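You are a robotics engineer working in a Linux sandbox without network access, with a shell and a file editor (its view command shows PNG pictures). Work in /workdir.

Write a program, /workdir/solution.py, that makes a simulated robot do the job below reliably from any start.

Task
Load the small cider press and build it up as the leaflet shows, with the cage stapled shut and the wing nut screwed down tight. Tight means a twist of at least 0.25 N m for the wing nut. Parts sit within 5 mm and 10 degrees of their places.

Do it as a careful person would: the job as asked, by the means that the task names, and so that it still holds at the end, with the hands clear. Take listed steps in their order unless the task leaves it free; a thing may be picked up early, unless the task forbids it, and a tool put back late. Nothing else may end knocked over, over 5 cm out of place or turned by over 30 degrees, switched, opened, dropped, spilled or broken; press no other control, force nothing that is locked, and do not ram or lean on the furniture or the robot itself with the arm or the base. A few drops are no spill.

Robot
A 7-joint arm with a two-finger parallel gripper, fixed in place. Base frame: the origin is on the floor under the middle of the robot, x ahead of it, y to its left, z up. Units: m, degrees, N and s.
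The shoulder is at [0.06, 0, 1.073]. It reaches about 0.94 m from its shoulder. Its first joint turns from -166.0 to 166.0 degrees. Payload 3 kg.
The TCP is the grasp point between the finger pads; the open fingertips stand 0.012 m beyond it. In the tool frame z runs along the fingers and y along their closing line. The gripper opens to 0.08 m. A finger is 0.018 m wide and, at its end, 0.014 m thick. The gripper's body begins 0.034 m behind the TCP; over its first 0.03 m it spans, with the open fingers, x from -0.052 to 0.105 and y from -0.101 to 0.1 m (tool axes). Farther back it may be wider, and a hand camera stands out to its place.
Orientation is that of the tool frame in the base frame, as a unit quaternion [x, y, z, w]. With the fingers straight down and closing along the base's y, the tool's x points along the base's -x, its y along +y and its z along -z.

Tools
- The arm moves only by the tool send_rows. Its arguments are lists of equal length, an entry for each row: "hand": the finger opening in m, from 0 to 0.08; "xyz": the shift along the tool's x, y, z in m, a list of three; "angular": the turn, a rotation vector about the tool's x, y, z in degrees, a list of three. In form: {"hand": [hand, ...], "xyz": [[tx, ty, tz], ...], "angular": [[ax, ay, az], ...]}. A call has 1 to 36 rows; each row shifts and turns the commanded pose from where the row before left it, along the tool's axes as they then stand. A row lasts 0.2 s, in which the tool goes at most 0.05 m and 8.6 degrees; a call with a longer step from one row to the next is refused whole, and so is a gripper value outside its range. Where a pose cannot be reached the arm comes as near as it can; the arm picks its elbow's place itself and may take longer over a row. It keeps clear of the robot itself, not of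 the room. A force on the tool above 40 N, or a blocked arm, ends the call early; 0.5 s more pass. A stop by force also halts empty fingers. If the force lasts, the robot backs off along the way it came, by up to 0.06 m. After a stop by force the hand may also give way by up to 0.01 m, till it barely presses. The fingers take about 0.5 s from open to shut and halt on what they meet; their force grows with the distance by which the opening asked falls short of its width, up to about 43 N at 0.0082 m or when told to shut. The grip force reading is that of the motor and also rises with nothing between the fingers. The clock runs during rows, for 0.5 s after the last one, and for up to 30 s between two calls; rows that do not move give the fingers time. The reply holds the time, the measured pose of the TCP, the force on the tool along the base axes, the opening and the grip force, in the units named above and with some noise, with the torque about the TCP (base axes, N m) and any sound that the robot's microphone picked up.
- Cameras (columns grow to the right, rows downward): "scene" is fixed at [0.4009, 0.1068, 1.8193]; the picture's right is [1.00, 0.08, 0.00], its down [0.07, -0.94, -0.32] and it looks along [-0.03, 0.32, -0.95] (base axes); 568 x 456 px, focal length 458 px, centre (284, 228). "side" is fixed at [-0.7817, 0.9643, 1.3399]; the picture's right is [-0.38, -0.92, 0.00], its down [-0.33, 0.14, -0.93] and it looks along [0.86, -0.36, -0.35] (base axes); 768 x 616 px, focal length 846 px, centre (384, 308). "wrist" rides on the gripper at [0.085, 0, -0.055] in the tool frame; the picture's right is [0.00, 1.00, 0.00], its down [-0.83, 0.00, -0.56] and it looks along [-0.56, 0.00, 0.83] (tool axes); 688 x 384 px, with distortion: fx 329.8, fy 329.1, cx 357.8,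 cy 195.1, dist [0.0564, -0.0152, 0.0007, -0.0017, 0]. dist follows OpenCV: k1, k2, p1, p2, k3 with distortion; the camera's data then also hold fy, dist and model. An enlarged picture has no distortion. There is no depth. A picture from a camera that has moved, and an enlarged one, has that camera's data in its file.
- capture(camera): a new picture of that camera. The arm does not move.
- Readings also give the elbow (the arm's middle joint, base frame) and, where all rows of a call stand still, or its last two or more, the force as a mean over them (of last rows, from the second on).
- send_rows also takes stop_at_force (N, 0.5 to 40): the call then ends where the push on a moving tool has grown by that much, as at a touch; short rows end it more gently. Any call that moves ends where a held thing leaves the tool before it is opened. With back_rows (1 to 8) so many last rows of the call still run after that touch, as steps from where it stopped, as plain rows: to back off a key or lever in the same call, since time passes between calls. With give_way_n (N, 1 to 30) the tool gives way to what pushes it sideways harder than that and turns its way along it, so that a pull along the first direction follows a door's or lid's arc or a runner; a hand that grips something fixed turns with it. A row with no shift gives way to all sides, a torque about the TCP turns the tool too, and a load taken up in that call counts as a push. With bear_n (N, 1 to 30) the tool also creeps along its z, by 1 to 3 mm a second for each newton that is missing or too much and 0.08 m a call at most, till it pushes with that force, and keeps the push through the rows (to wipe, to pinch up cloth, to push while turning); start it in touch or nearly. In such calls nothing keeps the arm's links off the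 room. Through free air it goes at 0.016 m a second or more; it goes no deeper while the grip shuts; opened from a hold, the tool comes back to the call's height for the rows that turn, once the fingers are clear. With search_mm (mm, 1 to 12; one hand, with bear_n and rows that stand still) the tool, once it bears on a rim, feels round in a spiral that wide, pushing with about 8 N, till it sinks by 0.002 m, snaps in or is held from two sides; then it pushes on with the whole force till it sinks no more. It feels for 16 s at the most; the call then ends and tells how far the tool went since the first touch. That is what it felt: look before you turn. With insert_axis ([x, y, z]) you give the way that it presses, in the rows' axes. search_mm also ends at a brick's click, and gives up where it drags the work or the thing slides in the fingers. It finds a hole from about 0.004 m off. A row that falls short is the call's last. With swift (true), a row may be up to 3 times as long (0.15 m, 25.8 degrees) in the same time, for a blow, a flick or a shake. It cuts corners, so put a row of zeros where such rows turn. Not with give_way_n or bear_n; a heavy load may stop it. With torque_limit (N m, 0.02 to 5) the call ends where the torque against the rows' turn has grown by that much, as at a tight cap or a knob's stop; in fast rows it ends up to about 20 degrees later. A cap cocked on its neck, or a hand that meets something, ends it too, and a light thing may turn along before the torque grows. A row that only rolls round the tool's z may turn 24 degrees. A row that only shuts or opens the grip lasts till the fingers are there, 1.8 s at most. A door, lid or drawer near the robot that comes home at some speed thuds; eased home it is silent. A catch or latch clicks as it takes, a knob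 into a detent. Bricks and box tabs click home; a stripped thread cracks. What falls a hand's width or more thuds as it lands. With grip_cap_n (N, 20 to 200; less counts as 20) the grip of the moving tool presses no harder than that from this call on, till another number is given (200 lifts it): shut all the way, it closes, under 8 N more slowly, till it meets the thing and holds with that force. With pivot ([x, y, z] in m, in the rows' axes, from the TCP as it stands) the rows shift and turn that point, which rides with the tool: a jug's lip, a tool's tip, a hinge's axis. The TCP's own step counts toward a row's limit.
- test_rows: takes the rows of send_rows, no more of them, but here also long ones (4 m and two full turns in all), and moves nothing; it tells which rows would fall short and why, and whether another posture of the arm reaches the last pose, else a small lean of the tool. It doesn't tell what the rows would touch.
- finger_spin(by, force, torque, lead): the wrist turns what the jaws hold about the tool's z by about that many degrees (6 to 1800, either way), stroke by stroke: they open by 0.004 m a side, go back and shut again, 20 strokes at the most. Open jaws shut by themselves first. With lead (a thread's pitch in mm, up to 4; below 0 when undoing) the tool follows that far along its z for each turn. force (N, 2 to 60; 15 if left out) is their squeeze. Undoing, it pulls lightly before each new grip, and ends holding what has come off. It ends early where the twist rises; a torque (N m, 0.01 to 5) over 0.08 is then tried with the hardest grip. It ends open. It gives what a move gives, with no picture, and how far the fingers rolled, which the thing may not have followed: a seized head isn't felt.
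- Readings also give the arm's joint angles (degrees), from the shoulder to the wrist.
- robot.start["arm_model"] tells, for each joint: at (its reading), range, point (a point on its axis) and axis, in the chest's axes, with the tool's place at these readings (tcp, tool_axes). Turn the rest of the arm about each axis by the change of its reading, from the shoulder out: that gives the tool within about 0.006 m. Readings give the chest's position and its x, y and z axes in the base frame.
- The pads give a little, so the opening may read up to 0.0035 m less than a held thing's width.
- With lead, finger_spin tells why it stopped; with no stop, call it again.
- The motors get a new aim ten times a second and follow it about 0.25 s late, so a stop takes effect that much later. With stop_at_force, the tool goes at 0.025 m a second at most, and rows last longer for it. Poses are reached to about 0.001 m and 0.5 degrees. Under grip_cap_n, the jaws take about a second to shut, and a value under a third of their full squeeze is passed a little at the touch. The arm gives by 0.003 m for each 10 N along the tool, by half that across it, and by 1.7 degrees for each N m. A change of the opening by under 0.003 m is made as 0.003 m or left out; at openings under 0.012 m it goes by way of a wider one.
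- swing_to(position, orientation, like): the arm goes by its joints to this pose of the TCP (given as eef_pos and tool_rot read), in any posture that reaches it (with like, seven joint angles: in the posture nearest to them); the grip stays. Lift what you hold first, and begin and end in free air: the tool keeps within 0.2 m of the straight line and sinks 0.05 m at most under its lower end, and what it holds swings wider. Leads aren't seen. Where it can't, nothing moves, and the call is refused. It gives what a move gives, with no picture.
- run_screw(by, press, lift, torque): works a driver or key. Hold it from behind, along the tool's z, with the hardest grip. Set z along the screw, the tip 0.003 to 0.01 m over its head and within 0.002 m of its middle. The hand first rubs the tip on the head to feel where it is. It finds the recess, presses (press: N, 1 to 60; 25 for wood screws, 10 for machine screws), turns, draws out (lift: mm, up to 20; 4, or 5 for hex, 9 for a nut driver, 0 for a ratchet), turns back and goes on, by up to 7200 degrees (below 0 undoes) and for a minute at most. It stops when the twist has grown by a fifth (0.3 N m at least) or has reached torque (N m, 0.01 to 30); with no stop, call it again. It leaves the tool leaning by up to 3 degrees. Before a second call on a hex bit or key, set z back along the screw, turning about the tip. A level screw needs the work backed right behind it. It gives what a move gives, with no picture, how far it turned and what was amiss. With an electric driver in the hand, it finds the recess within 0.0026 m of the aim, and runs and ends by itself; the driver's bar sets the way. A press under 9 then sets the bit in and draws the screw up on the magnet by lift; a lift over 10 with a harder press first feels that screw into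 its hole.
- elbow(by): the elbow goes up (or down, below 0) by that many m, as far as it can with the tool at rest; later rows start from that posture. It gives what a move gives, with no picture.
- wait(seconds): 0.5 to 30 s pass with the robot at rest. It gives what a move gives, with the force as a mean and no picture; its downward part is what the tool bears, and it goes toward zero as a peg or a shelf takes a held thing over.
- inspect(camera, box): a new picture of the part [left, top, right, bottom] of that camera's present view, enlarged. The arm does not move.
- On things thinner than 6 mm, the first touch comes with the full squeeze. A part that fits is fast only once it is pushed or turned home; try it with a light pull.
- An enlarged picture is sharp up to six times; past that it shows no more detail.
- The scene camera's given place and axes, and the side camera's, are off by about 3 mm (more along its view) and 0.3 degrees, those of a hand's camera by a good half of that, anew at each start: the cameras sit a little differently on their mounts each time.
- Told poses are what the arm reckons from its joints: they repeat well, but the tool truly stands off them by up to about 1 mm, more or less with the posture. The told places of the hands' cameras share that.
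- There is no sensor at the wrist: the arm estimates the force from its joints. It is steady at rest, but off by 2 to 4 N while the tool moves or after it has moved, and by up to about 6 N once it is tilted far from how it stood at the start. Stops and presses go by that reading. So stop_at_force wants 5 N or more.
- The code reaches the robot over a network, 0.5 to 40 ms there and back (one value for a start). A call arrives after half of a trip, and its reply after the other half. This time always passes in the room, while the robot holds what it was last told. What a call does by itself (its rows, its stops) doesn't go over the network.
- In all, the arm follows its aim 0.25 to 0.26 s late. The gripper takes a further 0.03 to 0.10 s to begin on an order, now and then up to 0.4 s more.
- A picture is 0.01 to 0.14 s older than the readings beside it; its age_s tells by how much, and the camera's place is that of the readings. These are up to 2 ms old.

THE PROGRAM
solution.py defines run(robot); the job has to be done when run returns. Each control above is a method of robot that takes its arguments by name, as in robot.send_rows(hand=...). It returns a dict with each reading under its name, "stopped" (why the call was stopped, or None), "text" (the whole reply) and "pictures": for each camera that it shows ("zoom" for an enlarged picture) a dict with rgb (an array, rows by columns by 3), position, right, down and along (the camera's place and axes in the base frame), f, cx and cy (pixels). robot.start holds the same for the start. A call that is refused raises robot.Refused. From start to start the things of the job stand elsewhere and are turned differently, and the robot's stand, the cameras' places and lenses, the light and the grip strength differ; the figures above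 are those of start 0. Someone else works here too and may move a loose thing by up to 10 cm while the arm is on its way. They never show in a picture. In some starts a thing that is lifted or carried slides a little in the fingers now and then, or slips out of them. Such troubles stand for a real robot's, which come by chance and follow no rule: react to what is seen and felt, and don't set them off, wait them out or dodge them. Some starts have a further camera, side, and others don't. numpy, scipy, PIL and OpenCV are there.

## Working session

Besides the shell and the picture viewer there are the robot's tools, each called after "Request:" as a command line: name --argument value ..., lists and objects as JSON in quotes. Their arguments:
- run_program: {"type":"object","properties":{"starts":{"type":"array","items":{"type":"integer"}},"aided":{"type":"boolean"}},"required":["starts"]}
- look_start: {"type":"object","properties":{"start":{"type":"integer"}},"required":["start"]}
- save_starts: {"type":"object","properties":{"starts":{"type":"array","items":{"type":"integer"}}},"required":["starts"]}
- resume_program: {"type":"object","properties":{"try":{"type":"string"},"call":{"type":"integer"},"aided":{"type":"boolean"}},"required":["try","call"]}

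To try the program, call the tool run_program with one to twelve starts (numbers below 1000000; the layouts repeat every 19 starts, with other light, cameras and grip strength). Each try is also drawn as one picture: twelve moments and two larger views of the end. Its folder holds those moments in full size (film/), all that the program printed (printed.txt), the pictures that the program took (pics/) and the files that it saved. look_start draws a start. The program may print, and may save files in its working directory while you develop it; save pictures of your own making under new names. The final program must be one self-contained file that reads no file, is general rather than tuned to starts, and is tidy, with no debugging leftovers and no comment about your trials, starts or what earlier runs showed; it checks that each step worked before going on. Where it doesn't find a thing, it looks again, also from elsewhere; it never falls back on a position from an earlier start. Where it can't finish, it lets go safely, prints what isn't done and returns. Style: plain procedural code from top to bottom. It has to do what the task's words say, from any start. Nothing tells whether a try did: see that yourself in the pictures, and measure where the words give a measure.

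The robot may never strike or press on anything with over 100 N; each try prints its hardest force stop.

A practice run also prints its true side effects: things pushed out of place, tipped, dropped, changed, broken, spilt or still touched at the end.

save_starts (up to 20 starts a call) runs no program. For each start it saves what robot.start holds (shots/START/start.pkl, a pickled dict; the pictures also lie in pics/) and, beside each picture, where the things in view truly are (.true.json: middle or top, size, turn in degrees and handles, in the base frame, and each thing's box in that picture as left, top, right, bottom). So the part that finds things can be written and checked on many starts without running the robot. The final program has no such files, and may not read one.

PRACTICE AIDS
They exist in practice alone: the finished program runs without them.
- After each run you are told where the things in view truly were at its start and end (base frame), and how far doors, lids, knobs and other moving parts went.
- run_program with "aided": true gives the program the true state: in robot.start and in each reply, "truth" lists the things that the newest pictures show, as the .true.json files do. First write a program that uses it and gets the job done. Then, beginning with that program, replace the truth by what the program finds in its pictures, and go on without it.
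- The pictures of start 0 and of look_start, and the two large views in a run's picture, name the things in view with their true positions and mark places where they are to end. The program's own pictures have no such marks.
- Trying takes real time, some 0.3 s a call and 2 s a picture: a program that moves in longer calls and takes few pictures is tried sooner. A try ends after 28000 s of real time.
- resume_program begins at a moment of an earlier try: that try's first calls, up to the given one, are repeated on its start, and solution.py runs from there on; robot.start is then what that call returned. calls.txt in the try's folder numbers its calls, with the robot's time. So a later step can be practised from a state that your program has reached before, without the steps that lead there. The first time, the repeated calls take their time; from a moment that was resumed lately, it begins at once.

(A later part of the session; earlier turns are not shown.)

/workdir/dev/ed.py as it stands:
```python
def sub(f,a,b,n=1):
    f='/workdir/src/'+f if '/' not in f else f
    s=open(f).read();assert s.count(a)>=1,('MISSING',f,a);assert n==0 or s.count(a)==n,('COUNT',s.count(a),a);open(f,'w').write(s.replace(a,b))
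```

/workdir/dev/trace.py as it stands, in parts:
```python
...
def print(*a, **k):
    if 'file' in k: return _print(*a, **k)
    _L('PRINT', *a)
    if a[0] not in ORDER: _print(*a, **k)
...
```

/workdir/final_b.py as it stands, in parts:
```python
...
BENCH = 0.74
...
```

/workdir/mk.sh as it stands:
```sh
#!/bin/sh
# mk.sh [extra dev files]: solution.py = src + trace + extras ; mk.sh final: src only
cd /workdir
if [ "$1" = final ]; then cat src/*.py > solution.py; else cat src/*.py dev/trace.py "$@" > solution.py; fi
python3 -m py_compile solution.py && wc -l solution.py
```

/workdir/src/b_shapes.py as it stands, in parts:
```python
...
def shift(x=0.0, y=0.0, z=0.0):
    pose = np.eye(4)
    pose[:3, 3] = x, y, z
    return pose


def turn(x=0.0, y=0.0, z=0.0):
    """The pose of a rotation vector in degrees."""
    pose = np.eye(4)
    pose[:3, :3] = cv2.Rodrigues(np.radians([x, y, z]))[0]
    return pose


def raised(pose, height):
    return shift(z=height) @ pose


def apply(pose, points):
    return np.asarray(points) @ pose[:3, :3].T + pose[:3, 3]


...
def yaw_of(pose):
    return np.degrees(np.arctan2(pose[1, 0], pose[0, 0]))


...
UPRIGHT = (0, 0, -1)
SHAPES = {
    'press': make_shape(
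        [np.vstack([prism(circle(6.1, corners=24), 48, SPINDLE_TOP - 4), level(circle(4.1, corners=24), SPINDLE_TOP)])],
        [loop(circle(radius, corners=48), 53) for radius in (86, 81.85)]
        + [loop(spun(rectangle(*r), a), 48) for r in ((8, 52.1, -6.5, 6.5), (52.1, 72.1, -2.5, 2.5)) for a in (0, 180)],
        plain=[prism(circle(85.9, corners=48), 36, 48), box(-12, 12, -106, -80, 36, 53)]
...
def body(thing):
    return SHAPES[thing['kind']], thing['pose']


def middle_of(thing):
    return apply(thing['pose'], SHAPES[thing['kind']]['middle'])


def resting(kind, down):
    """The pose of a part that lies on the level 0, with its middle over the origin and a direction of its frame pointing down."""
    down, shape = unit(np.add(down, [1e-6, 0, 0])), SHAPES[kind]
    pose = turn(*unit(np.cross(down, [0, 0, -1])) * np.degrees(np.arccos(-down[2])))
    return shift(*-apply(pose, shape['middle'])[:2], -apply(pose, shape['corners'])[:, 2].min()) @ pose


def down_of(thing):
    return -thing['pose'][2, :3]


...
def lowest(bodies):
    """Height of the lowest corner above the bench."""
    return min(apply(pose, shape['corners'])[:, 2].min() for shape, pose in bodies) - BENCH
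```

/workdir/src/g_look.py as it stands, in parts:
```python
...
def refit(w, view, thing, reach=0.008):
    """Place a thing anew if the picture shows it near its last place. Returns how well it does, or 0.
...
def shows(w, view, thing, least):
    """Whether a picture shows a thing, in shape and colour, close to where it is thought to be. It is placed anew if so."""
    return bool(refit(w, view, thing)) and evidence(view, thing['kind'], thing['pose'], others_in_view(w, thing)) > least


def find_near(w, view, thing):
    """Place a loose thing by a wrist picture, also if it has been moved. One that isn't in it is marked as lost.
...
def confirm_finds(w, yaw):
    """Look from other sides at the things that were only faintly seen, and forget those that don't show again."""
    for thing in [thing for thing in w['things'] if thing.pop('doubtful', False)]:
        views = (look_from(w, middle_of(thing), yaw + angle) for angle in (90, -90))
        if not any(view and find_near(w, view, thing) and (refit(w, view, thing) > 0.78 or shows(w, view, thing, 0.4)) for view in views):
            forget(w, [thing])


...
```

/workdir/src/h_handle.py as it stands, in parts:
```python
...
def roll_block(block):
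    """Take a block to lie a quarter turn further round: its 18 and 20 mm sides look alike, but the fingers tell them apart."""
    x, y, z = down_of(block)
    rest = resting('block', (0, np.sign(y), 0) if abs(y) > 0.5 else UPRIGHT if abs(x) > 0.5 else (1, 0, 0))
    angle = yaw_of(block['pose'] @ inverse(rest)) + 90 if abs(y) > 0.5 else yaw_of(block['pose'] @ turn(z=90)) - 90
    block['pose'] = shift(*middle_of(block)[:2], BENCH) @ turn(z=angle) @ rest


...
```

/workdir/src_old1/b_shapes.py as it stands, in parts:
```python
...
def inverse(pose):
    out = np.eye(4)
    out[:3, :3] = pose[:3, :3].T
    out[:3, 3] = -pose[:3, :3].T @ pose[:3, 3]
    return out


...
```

```bash
cd /workdir; cat src/a_head.py src/b_shapes.py
```

```text
"""Load a small cider press and build it up as its leaflet shows.

Every thing is modelled as a few convex solids. Their edges are fitted to the
pictures to find the parts, on the bench, in the hand and in the press, and the
same solids give the clearances from which grasps and ways are chosen.
Shapes are written in mm; everything else is in m, N and degrees.
"""
from itertools import product

import cv2
import numpy as np
from numpy.linalg import inv as inverse
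from scipy.sparse.csgraph import dijkstra
from scipy.spatial import ConvexHull
from scipy.spatial.transform import Rotation

MM = 0.001
BENCH = 0.74


# ---------------------------------------------------------------- poses

def shift(x=0.0, y=0.0, z=0.0):
    pose = np.eye(4)
    pose[:3, 3] = x, y, z
    return pose


def turn(x=0.0, y=0.0, z=0.0):
    """The pose of a rotation vector in degrees."""
    pose = np.eye(4)
    pose[:3, :3] = cv2.Rodrigues(np.radians([x, y, z]))[0]
    return pose


def raised(pose, height):
    return shift(z=height) @ pose


def apply(pose, points):
    return np.asarray(points) @ pose[:3, :3].T + pose[:3, 3]


def rotation_of(pose):
    return Rotation.from_matrix(pose[:3, :3]).as_rotvec(degrees=True)


def yaw_of(pose):
    return np.degrees(np.arctan2(pose[1, 0], pose[0, 0]))


def tilt_of(pose):
    return np.degrees(np.arccos(np.clip(pose[2, 2], -1, 1)))


def wrap(angle):
    return (angle + 180) % 360 - 180


def apart(a, b):
    """Distance and angle between two poses."""
    return np.linalg.norm(a[:3, 3] - b[:3, 3]), np.linalg.norm(rotation_of(inverse(a) @ b))


def between(a, b, share):
    out = a @ turn(*(share * rotation_of(inverse(a) @ b)))
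    out[:3, 3] = a[:3, 3] + share * (b[:3, 3] - a[:3, 3])
    return out


def unit(vectors):
    return vectors / (np.linalg.norm(vectors, axis=-1, keepdims=True) + 1e-12)


# ---------------------------------------------------------------- shapes

def circle(radius, x=0, y=0, corners=32):
    angles = np.arange(corners) * 2 * np.pi / corners
    return np.c_[x + radius * np.cos(angles), y + radius * np.sin(angles)]


def rectangle(x0, x1, y0, y1):
    return np.array([[x0, y0], [x1, y0], [x1, y1], [x0, y1]], float)


def half_moon(radius, flat):
    first = np.arcsin(flat / radius)
    angles = np.linspace(first, np.pi - first, 17)
    return radius * np.c_[np.cos(angles), np.sin(angles)]


def spun(outline, angle):
    return outline @ turn(z=angle)[:2, :2].T


def level(outline, z):
    return np.c_[outline, np.full(len(outline), z)]


def prism(outline, z0, z1):
    return np.vstack([level(outline, z0), level(outline, z1)])


def box(x0, x1, y0, y1, z0, z1):
    return prism(rectangle(x0, x1, y0, y1), z0, z1)


def loop(outline, z):
    """A closed line drawn on a level face."""
    return level(np.vstack([outline, outline[:1]]), z)


def make_shape(solids, lines=(), hoops=(), plain=(), step=1.5, crease=35):
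    """Face planes and edge samples of the convex hulls of some point sets.

    An edge between faces that meet at less than the crease angle shows only
    as an outline. Lines are edges drawn on faces that look up, and hoops are
    edges drawn on faces that look away from the z axis. Plain solids show no edges.
    """
    edges, planes = [], []
    solids, shown = [*solids, *plain], len(solids)
    for number, points in enumerate(solids):
        hull = ConvexHull(points * MM)
        normals = hull.equations[:, :3]
        planes.append(np.unique(hull.equations.round(6), axis=0))
        for i, (corners, neighbours) in enumerate(zip(hull.simplices, hull.neighbors)):
            for k, j in enumerate(neighbours):
                bend = normals[i] @ normals[j]
                if i < j and bend < 0.99995 and number < shown:
                    a, b = hull.points[np.delete(corners, k)]
                    edges.append((a, b, normals[i], normals[j], bend < np.cos(np.radians(crease))))
    up = np.array([0.0, 0.0, 1.0])
    for line in lines:
        edges += [(a * MM, b * MM, up, -up, True) for a, b in zip(line[:-1], line[1:])]
    for line in hoops:
        edges += [(a * MM, b * MM, *[unit((a + b) * [1, 1, 0])] * 2, True) for a, b in zip(line[:-1], line[1:])]
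    a, b, left, right, sharp = map(np.array, zip(*edges))
    counts = np.maximum(1, np.round(np.linalg.norm(b - a, axis=1) / (step * MM))).astype(int)
    edge = np.repeat(np.arange(len(edges)), counts)
    share = np.concatenate([(np.arange(n) + 0.5) / n for n in counts])
    points = a[edge] + share[:, None] * (b - a)[edge]
    corners = np.vstack(solids) * MM
    cells = np.unique((points / (3 * MM)).round(), axis=0, return_index=True)[1]
    low, high = corners.min(0), corners.max(0)
    return dict(points=points, along=unit(b - a)[edge], left=left[edge], right=right[edge], sharp=sharp[edge],
                solids=[s * MM for s in solids], corners=corners, probes=np.vstack([corners, points[cells]]),
                planes=np.vstack(planes), first=np.cumsum([0] + [len(p) for p in planes[:-1]]),
                low=low, high=high, middle=(low + high) / 2, radius=np.linalg.norm(high - low) / 2)


def rounded(x0, x1, y0, y1, z0, z1, r):
    """A box with its edges rounded off."""
    sets = [(r, r, 0), (r, 0, r), (0, r, r), (r, 0.3 * r, 0.3 * r), (0.3 * r, r, 0.3 * r), (0.3 * r, 0.3 * r, r)]
    return np.vstack([box(x0 + a, x1 - a, y0 + b, y1 - b, z0 + c, z1 - c) for a, b, c in sets])


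def bundle_layer(inset, z):
    tips = np.array([[50.5 - inset, 8.9 + inset], [47 - inset, 8 + inset]])
    return level(np.vstack([half_moon(54 - inset, 12.5 + inset / 2), tips, tips * [-1, 1]]), z)


FLOOR, SPINDLE_TOP = 44, 201
SLAT_ANGLES = 19.2 * np.arange(-4, 5)
EYE_X, EYE_Y, EYE_TOP = 76, 10, 85
LEG_LENGTH = 21
UPRIGHT = (0, 0, -1)

SHAPES = {
    'press': make_shape(
        [np.vstack([prism(circle(6.1, corners=24), 48, SPINDLE_TOP - 4), level(circle(4.1, corners=24), SPINDLE_TOP)])],
        [loop(circle(radius, corners=48), 53) for radius in (86, 81.85)]
        + [loop(spun(rectangle(*r), a), 48) for r in ((8, 52.1, -6.5, 6.5), (52.1, 72.1, -2.5, 2.5)) for a in (0, 180)],
        plain=[prism(circle(85.9, corners=48), 36, 48), box(-12, 12, -106, -80, 36, 53)]
        + [prism(spun(rectangle(81, 84.3, -17, 17), a), 48, 52.9) for a in np.arange(0, 360, 22.5)]
        + [np.vstack([level(spun(rectangle(66, 96, -10, 10), a), 0), level(spun(rectangle(66, 78, -10, 10), a), 36)]) for a in (-30, 90, 210)]),
    'leaflet': make_shape([np.array([[x, y, z] for x in (-209, 209) for y, z in ((0, 0), (0, 4), (135, 270), (190, 0))], float)],
                          step=4),
    'bundle': make_shape(
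        [np.vstack([bundle_layer(*layer) for layer in ((5, 0), (1.5, 1.5), (0, 5), (0, 57), (1.5, 60.5), (5, 62))])],
        [level(np.array([[x, 12], [x, 47]]), 62) for x in (-18, 18)], crease=60),
    'cage': make_shape(
        [prism(spun(np.array([[-8.9, 57], [8.9, 57], [9.7, 64.3], [-9.7, 64.3]]), a), 0, 92) for a in SLAT_ANGLES]
        + [prism(circle(7.2, x, EYE_Y, 20), 72.3, EYE_TOP) for x in (-EYE_X, EYE_X)],
        [loop(circle(3.6, x, EYE_Y, 16), EYE_TOP) for x in (-EYE_X, EYE_X)],
        [level(half_moon(65.5, 5), z) for z in (11.5, 24.5, 72.5)]),
    'staple': make_shape(
        [rounded(-5, 5, -14, 14, 0, 24, 2.5)]
        + [np.vstack([prism(circle(2.4, 0, y, 12), 4 - LEG_LENGTH, 0), level(circle(0.7, 0, y, 12), -LEG_LENGTH)])
           for y in (-EYE_Y, EYE_Y)], step=0.8, crease=60),
    'holder': make_shape([box(-22, 22, -55, 55, 0, 26)]),
    'board': make_shape(
        [prism(half_moon(55, 7), 0, 12), box(-39, 39, 18, 32, 12, 32)]
        + [box(x0, x1, 18, 32, 32, 36.5) for x0, x1 in ((-39, -30.3), (-8, 8), (30.3, 39))]),
    'block': make_shape([box(-9, 9, -48, 48, 0, 20)]),
    'plate': make_shape([prism(circle(28), 0, 8), prism(circle(14), 8, 21)], [loop(circle(6.7), 21)], step=1),
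    'nut': make_shape([prism(circle(13), 0, 20), rounded(11, 29, -4, 4, 7.5, 30, 3), rounded(-29, -11, -4, 4, 7.5, 30, 3)],
                      [loop(circle(6.3), 20)], step=1, crease=60),
}

# The gripper in the tool frame: body, the box and the camera on it, and the last link. A finger is given at no opening.
HAND = make_shape([
    np.vstack([box(-15.5, 15.5, -92, 92, -35, -34), box(-18, 18, -101, 101, -102, -42), prism(circle(32, corners=12), -110, -92)]),
    box(-52, -29, -16, 16, -81, -44),
    np.array([[x, y, z] for x, z in ((95, -48), (109, -67), (89, -84), (74, -65)) for y in (-14, 14)], float),
    np.array([[x, y, z] for x, z in ((30, -92), (32, -101), (82, -79), (78, -69)) for y in (-6, 6)], float),
    prism(circle(45, corners=12), -220, -110), prism(spun(rectangle(0, 94, -30, 30), -45), -148, -110)], step=3)
FINGER = make_shape([
    np.vstack([box(-9, 9, 0, 14.5, -5.5, 9.7), box(-6.7, 6.7, 0, 14.5, 0, 12)]),
    np.vstack([box(-9, 9, 7, 14.5, -6, -5.5), box(-10.3, 10.3, 10, 25.5, -34, -22)])])


def fingers(tool, opening):
    return [(FINGER, tool @ turn(z=angle) @ shift(y=opening / 2)) for angle in (0, 180)]


def gripper(tool, opening):
    return [(HAND, tool)] + fingers(tool, opening)


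def body(thing):
    return SHAPES[thing['kind']], thing['pose']


def middle_of(thing):
    return apply(thing['pose'], SHAPES[thing['kind']]['middle'])


def resting(kind, down):
    """The pose of a part that lies on the level 0, with its middle over the origin and a direction of its frame pointing down."""
    down, shape = unit(np.add(down, [1e-6, 0, 0])), SHAPES[kind]
    pose = turn(*unit(np.cross(down, [0, 0, -1])) * np.degrees(np.arccos(-down[2])))
    return shift(*-apply(pose, shape['middle'])[:2], -apply(pose, shape['corners'])[:, 2].min()) @ pose


def down_of(thing):
    return -thing['pose'][2, :3]


def fallen(thing):
    return bool(tilt_of(thing['pose']) > 30)


def gap_to_points(shape, points, most):
    """Distance of the nearest point from a shape, in the shape's frame; never more than most."""
    near = points[((points > shape['low'] - most) & (points < shape['high'] + most)).all(1)]
    if not len(near):
        return most
    heights = near @ shape['planes'][:, :3].T + shape['planes'][:, 3]
    return min(most, np.maximum.reduceat(heights, shape['first'], axis=1).min())


def clearance(movers, obstacles, most=0.02):
    """The least gap between two lists of (shape, pose); below 0 where they overlap."""
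    for shape, pose in movers:
        centre = apply(pose, shape['middle'])
        for other, other_pose in obstacles:
            reach = max(most, 0.001)
            if np.linalg.norm(centre - apply(other_pose, other['middle'])) < shape['radius'] + other['radius'] + reach:
                relative = inverse(other_pose) @ pose
                most = min(most, gap_to_points(other, apply(relative, shape['probes']), reach),
                           gap_to_points(shape, apply(inverse(relative), other['probes']), reach))
    return most


def lowest(bodies):
    """Height of the lowest corner above the bench."""
    return min(apply(pose, shape['corners'])[:, 2].min() for shape, pose in bodies) - BENCH
```

```bash
cd /workdir; cat src/e_find.py; diff <(cat src/*.py) final_b.py | wc -l
```

```text
# ---------------------------------------------------------------- finding things

# Log red/green, log green/blue and log green of each thing against the bench's wood: the mean and the spread.
COLOURS = {
    'press': ((0.75, -0.1, -0.8), (0.25, 0.12, 0.5)), 'plate': ((0.73, -0.12, -0.75), (0.22, 0.1, 0.4)),
    'leaflet': ((-0.19, -0.22, 0.5), (0.07, 0.08, 0.5)), 'nut': ((-0.2, -0.25, -1.1), (0.11, 0.13, 0.5)),
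    'bundle': ((-0.02, 0.25, 0.42), (0.06, 0.07, 0.35)), 'cage': ((0.12, 0.13, -0.2), (0.08, 0.13, 0.5)),
    'block': ((0.21, 0.07, -0.46), (0.08, 0.11, 0.45)), 'board': ((0.065, 0.14, 0.1), (0.06, 0.06, 0.45)),
    'holder': ((0.02, 0.12, 0.37), (0.055, 0.06, 0.3)), 'staple': ((0.05, 0.63, 0.15), (0.11, 0.2, 0.6)),
    'bench': ((0, 0.02, 0), (0.08, 0.08, 0.6)), 'iron': ((-0.2, -0.25, -1.15), (0.15, 0.18, 0.6)),
}
# How a part that has fallen over may lie: the direction of its frame that then points down.
DOWNS = dict(bundle=[(0, -1, 0), (0, 1, 0)], cage=[(0, 1, 0), (0, -1, 0)], staple=[(1, 0, 0), (0, 1, 0)],
             board=[(0, 0, 1), (0, 0.73, 0.68), (0, -0.92, 0.4)], block=[(1, 0, 0), (0, 1, 0)], plate=[(0, 0, 1), (1, 0, 0)],
             nut=[(0.3, 1, 0), (0, 1, 0), (-0.3, 1, 0), (0, 0.67, 0.74), (0, 0, 1)])
ASLANT = [UPRIGHT] + [(x, y, -1) for x, y in circle(0.25, corners=6)]  # how one may stand that has landed on other things
FARTHEST = 1.02  # nothing farther from the robot's middle could be reached
SYMMETRY = dict(plate=10, nut=180, block=180, holder=180, staple=180)


def likeness(view, kind):
    """From 0 to 1, how much each pixel has the colour of a kind of thing."""
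    if 'tones' not in view:
        tones = view['log'] @ np.float32([[1, 0, 0], [-1, 1, 1], [0, -1, 0]])
        some = tones[::4, ::4].reshape(-1, 3)
        wood = some[(some[:, 0] > 0) & (some[:, 0] < 0.4) & (some[:, 1] > 0.12) & (some[:, 1] < 0.45)]
        view['tones'] = tones - np.median(wood if len(wood) > 50 else some, axis=0)
    mean, spread = np.float32(COLOURS[kind])
    return np.exp(-0.5 * (((view['tones'] - mean) / spread) ** 2).sum(2))


def bench_mask(view):
    """The hull of the largest wooden face in a picture."""
    wood = cv2.morphologyEx((likeness(view, 'bench') > 0.3).astype(np.uint8), cv2.MORPH_OPEN, np.ones((7, 7)))
    outlines = cv2.findContours(wood, cv2.RETR_EXTERNAL, cv2.CHAIN_APPROX_SIMPLE)[0]
    if view['camera'] == 'wrist' or not outlines:
        return np.ones_like(wood)
    return cv2.dilate(cv2.fillConvexPoly(wood * 0, cv2.convexHull(max(outlines, key=cv2.contourArea)), 1), np.ones((15, 15)))


def silhouette(view, bodies):
    """The pixels that some bodies cover, as far as they lie ahead of the camera."""
    mask = np.zeros(view['rgb'].shape[:2], np.uint8)
    for points in (apply(pose, solid) for shape, pose in bodies for solid in shape['solids']):
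        depths = (points - view['pose'][:3, 3]) @ view['pose'][:3, 2] - 0.02
        ahead, behind = np.flatnonzero(depths > 0)[:, None], depths <= 0
        cuts = points[ahead] + (points[behind] - points[ahead]) * (depths[ahead] / (depths[ahead] - depths[behind]))[..., None]
        if len(ahead):
            pixels = project(view, np.vstack([points[~behind], *cuts]))
            cv2.fillConvexPoly(mask, cv2.convexHull(np.clip(pixels, -30000, 30000).astype(np.int32)), 1)
    return mask > 0


def sample(image, pixels):
    return cv2.remap(image, (pixels - 0.5).astype(np.float32), None, cv2.INTER_LINEAR)


def edge_field(view):
    """The direction of the edges as a doubled angle, near 1 in length where they are strong."""
    if 'field' not in view:
        slope = (cv2.Sobel(view['log'], -1, 1, 0) + 1j * cv2.Sobel(view['log'], -1, 0, 1)) / 8
        field = (slope ** 2).sum(2) / ((np.abs(slope) ** 2).sum(2) + 0.045 ** 2)
        blur = 1.3 * max(1, pixels_per_mm(view, on_level(view, view['centre'], BENCH + 0.03)[0]))
        view['field'] = cv2.GaussianBlur(np.dstack([field.real, field.imag]).astype(np.float32), (0, 0), blur)
    return view['field']


def grid(reach, step):
    line = np.arange(-reach, reach + step / 2, step)
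    return np.stack([*np.meshgrid(line, line), np.zeros((len(line), len(line)))], axis=2)


def shifts_within(reach, step):
    return grid(reach, step).reshape(-1, 3)


def colour_spots(view, kind, centre, reach, others, count, height):
    """The places at a height above the bench, about a centre, that have most of a thing's colour."""
    shape, step = SHAPES[kind], 4 * MM
    points = grid(reach, step) + [*centre[:2], BENCH + height]
    free, pixels = bench_mask(view) * ~silhouette(view, [*others, *view['hand']]), project(view, points)
    colour, edges = (cv2.GaussianBlur(sample(image * free, pixels), (0, 0), 0.25 * shape['radius'] / step)
                     for image in (likeness(view, kind), np.linalg.norm(edge_field(view), axis=2) ** 2))
    amount = colour * np.sqrt(edges) * (np.linalg.norm(points[..., :2], axis=2) < FARTHEST)
    spots = []
    while len(spots) < count and amount.max() > 0.01:
        spots.append(points.reshape(-1, 3)[amount.argmax()])
        amount[np.linalg.norm(points - spots[-1], axis=2) < 0.7 * shape['radius']] = 0
    return spots


def match_edges(view, shape, poses, shifts, others=(), count=1):
    """Of all the poses with all the shifts, the few that lay most of a shape's edges on the picture's."""
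    found, covered = [], silhouette(view, [*others, *view['hand']]).astype(np.float32)
    for pose in poses:
        points, _, normals, outline = seen_edges(view, shape, pose, most=220)
        if len(points) > 10:
            pixels = project(view, shifts[:, None] + points)
            doubled = np.c_[normals[:, 0] ** 2 - normals[:, 1] ** 2, 2 * normals.prod(1)] * (0.5 + outline[:, None])
            field = sample(edge_field(view), pixels) * (1 - sample(covered, pixels))[..., None]
            marks = np.einsum('spk,pk->s', field, doubled) / (0.5 + outline).sum()
            found.append((marks.max(), shift(*shifts[marks.argmax()]) @ pose))
    return [pose for _, pose in sorted(found, key=lambda f: -f[0])[:count]]


def evidence(view, kind, pose, others=()):
    """From 0 to 1, how well a picture bears out a thing at a pose, by its outlines and its colour."""
    shape = SHAPES[kind]
    pixels, eye = np.argwhere(silhouette(view, [(shape, pose)]).T) + 0.5, view['pose'][:3, 3]
    pixels = pixels[::1 + len(pixels) // 400]
    distance = np.linalg.norm(apply(pose, shape['middle']) - eye) - 0.4 * shape['radius']
    points = eye + distance * unit(on_level(view, pixels, BENCH) - eye)
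    seen = ~np.any([hidden(points, eye, *other) for other in [*others, *view['hand']]] + [np.zeros(len(points))], axis=0)
    if seen.sum() < max(30, 0.3 * len(seen)):
        return 0.0
    colour = sample(likeness(view, kind), pixels[None, seen]).mean() / (0.3 if kind == 'holder' else 0.4)
    mark = edge_support(view, shape, pose, others) * min(1, colour)
    if kind == 'cage':
        eyes = apply(pose, np.vstack([level(circle(5.4, x, EYE_Y, 12), EYE_TOP) for x in (-EYE_X, EYE_X)]) * MM)
        mark *= 0.6 + sample(likeness(view, 'iron'), project(view, eyes)[None]).mean()
    return mark


def has_room(view, shape, pose, others):
    """Whether a thing could be at a pose: it doesn't cut into the others, nor is it one of them over again."""
    middles = [(other, apply(inverse(other_pose) @ pose, shape['middle'])) for other, other_pose in others]
    shared = silhouette(view, [other for other in others if other[0] is shape])[silhouette(view, [(shape, pose)])]
    return clearance([(shape, pose)], others, 0) > -0.006 and shared.sum() < 0.55 * len(shared) and all(
        np.linalg.norm(middle - other['middle']) > 0.012 and gap_to_points(other, middle[None], 0.001) > 0 for other, middle in middles)


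def search(view, kind, centre, reach, others, downs, height=0):
    """Where a thing of a kind most likely lies about a centre, in one of some attitudes: (evidence, pose).

    It is sought on the bench, or perched on other things at about a height above it.
    """
    shape, freedom = SHAPES[kind], PERCHED if height else None
    shifts = shifts_within(0.45 * shape['radius'] + 0.006, 2.5 * MM)
    best = 0.0, None
    for spot in colour_spots(view, kind, centre, reach, others, 2 if height else 5, height + 0.7 * shape['high'][2]):
        for down in downs:
            upright = down[2] < -0.9
            turns = np.arange(0, SYMMETRY.get(kind, 360) if upright or kind == 'block' else 360, np.clip(0.4 / shape['radius'], 6, 10))
            poses = [shift(*spot[:2], BENCH + height) @ turn(z=angle) @ resting(kind, down) for angle in turns]
            poses = [fit(view, shape, pose, others, freedom) for pose in match_edges(view, shape, poses, shifts, others, 3)]
            if kind == 'cage' and upright and poses:
                poses += [fit(view, shape, poses[0] @ turn(z=angle), others, freedom) for angle in SLAT_ANGLES[[2, 3, 5, 6]]]
            poses = [pose for pose in poses if has_room(view, shape, raised(pose, 0.003 * (height > 0)), others)]
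            best = max([best, *[(evidence(view, kind, pose, others) * (1 if upright else 0.95), pose) for pose in poses]], key=lambda f: f[0])
        if best[0] > 0.6:
            break
    return best


def find_parts(view, kinds, centre, reach, others, least, fallen_too):
    """Find things of these kinds. The surest are taken first, so that they don't distract from the rest."""
    found, missing = [], list(kinds)
    for needed in np.arange(0.5, least - 0.01, -0.1):
        for kind in list(missing):
            downs = [UPRIGHT] + DOWNS.get(kind, []) * fallen_too
            mark, pose = search(view, kind, centre, reach, others + [body(thing) for thing in found], downs)
            if mark > needed:
                found.append(dict(kind=kind, pose=pose, fell=fallen_too, doubtful=fallen_too and mark < 0.75))
                missing.remove(kind)
    return found


def find_press(view, chain, centre, reach):
    """The press by its red tray, with its spout on the robot's side; None if the picture doesn't show it."""
    shape = SHAPES['press']
    for spot in colour_spots(view, 'press', centre, reach, [], 1, FLOOR * MM):
        poses = [shift(*spot[:2], BENCH) @ turn(z=angle) for angle in bearing(chain, spot)[0] - 90 + np.arange(-88, 89, 4)]
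        pose = match_edges(view, shape, poses, shifts_within(0.02, 2.5 * MM))[0]
        pose = fit(view, shape, pose)
        if evidence(view, 'press', pose) > 0.2:
            return pose
    return None


def find_edge(view, press):
    """How far before the press the bench ends."""
    distances = np.arange(0.12, 0.45, 0.002)
    points = np.array([[[x, -y, 0] for x in np.linspace(-0.4, 0.4, 80)] for y in distances])
    wood = np.median(sample(likeness(view, 'bench'), project(view, apply(press, points))), axis=1)
    return distances[np.cumsum(wood - wood[:20].mean() / 2).argmax()]


def find_leaflet(view, press):
    """The leaflet that stands behind the press: (evidence, pose)."""
    shape, paper = SHAPES['leaflet'], cv2.GaussianBlur(likeness(view, 'leaflet'), (0, 0), 2)
    along, up = np.linspace(-0.2, 0.2, 30), np.linspace(0.05, 0.6, 8)
    inside = np.vstack([level(np.c_[along, 0 * along + 0.006], 0.012), *[np.outer(up, [0, 0.135, 0.27]) + [x, 0, 0] for x in (-0.203, 0.203)]])
    outside = np.vstack([level(np.c_[along, 0 * along - 0.008], 0), *[np.outer(up, [0, 0.135, 0.27]) + [x, 0, 0] for x in (-0.219, 0.219)]])
    shifts = grid(0.3, 5 * MM)[40:100].reshape(-1, 3) @ press[:3, :3].T
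    found = []
    for angle in range(-30, 31, 2):
        pose = press @ shift(y=0.2) @ turn(z=angle)
        marks = sum(sign * sample(paper, project(view, shifts[:, None] + apply(pose, points))).mean(1)
                    for sign, points in ((1, inside), (-1, outside)))
        found.append((marks.max(), shift(*shifts[marks.argmax()]) @ pose))
    mark, pose = max(found, key=lambda f: f[0])
    return mark, fit(view, shape, pose, spreads=(4, 3, 2))
256
```

```bash
cd /workdir; cp -r src src_old9; python3 - <<'E'
import sys; sys.path.insert(0,'dev')
from ed import sub
sub('h_handle.py','''    x, y, z = down_of(block)
    rest = resting('block', (0, np.sign(y), 0) if abs(y) > 0.5 else UPRIGHT if abs(x) > 0.5 else (1, 0, 0))
    angle = yaw_of(block['pose'] @ inverse(rest)) + 90 if abs(y) > 0.5 else yaw_of(block['pose'] @ turn(z=90)) - 90
    block['pose'] = shift(*middle_of(block)[:2], BENCH) @ turn(z=angle) @ rest
''','''    centre, foot = shift(*SHAPES['block']['middle']), lowest([body(block)])
    block['pose'] = block['pose'] @ centre @ turn(y=-90 if down_of(block)[0] > 0.5 else 90) @ inverse(centre)
    block['pose'] = raised(block['pose'], foot - lowest([body(block)]))
''')
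sub('g_look.py',"if not any(view and find_near(w, view, thing) and (refit(w, view, thing) > 0.78 or shows(w, view, thing, 0.4)) for view in views):",
"if not any(view and (refit(w, view, thing, 0.02) > 0.78 or shows(w, view, thing, 0.4)) for view in views):")
E
./mk.sh final; export OMP_NUM_THREADS=1 OPENBLAS_NUM_THREADS=1; python3 - <<'E'
import sys; sys.path.insert(0,'/workdir')
import numpy as np, solution as S, final_b as B
for down in [(0,0,-1),(1,0,0),(-1,0,0),(0,1,0),(0,-1,0),(0,0,1)]:
    for yaw in (0,37):
        p=S.shift(.3,.4,S.BENCH)@S.turn(z=yaw)@S.resting('block',down)
        a=dict(kind='block',pose=p.copy()); b=dict(kind='block',pose=p.copy())
        S.roll_block(a); B.roll_block(b)
        ca=S.apply(a['pose'],S.SHAPES['block']['corners']); cb=S.apply(b['pose'],S.SHAPES['block']['corners'])
        d=np.linalg.norm(ca[:,None]-cb[None],axis=2).min(1).max()
        print(down,yaw,S.down_of(a).round(2),S.down_of(b).round(2),round(d*1000,2), round(S.lowest([S.body(a)]),5))
E
```

```text
2214 solution.py
(0, 0, -1) 0 [ 1. -0.  0.] [ 1. -0. -0.] 0.0 0.0
(0, 0, -1) 37 [ 1. -0.  0.] [ 1. -0. -0.] 0.0 0.0
(1, 0, 0) 0 [-0. -0. -1.] [ 0. -0. -1.] 0.0 0.0
(1, 0, 0) 37 [-0. -0. -1.] [ 0. -0. -1.] 0.0 0.0
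(-1, 0, 0) 0 [ 0. -0. -1.] [ 0. -0. -1.] 0.0 0.0
(-1, 0, 0) 37 [ 0. -0. -1.] [ 0. -0. -1.] 0.0 0.0
(0, 1, 0) 0 [0. 1. 0.] [ 0.  1. -0.] 0.0 0.0
(0, 1, 0) 37 [0. 1. 0.] [ 0.  1. -0.] 0.0 0.0
(0, -1, 0) 0 [ 0. -1.  0.] [ 0. -1. -0.] 0.0 0.0
(0, -1, 0) 37 [ 0. -1.  0.] [ 0. -1. -0.] 0.0 0.0
(0, 0, 1) 0 [-1. -0.  0.] [ 1. -0. -0.] 0.0 0.0
(0, 0, 1) 37 [-1. -0.  0.] [ 1. -0. -0.] 0.0 0.0
```

```bash
cd /workdir; cp solution.py final_c.py; grep -n "print\|open(\|pickle\|trace" solution.py; awk 'length>150' solution.py | wc -l
```

```text
2210:        print('The press is built up and the wing nut is tight.')
2213:        print(f"Not done: {trouble}. Still to be fitted: {', '.join(left)}.")
0
```

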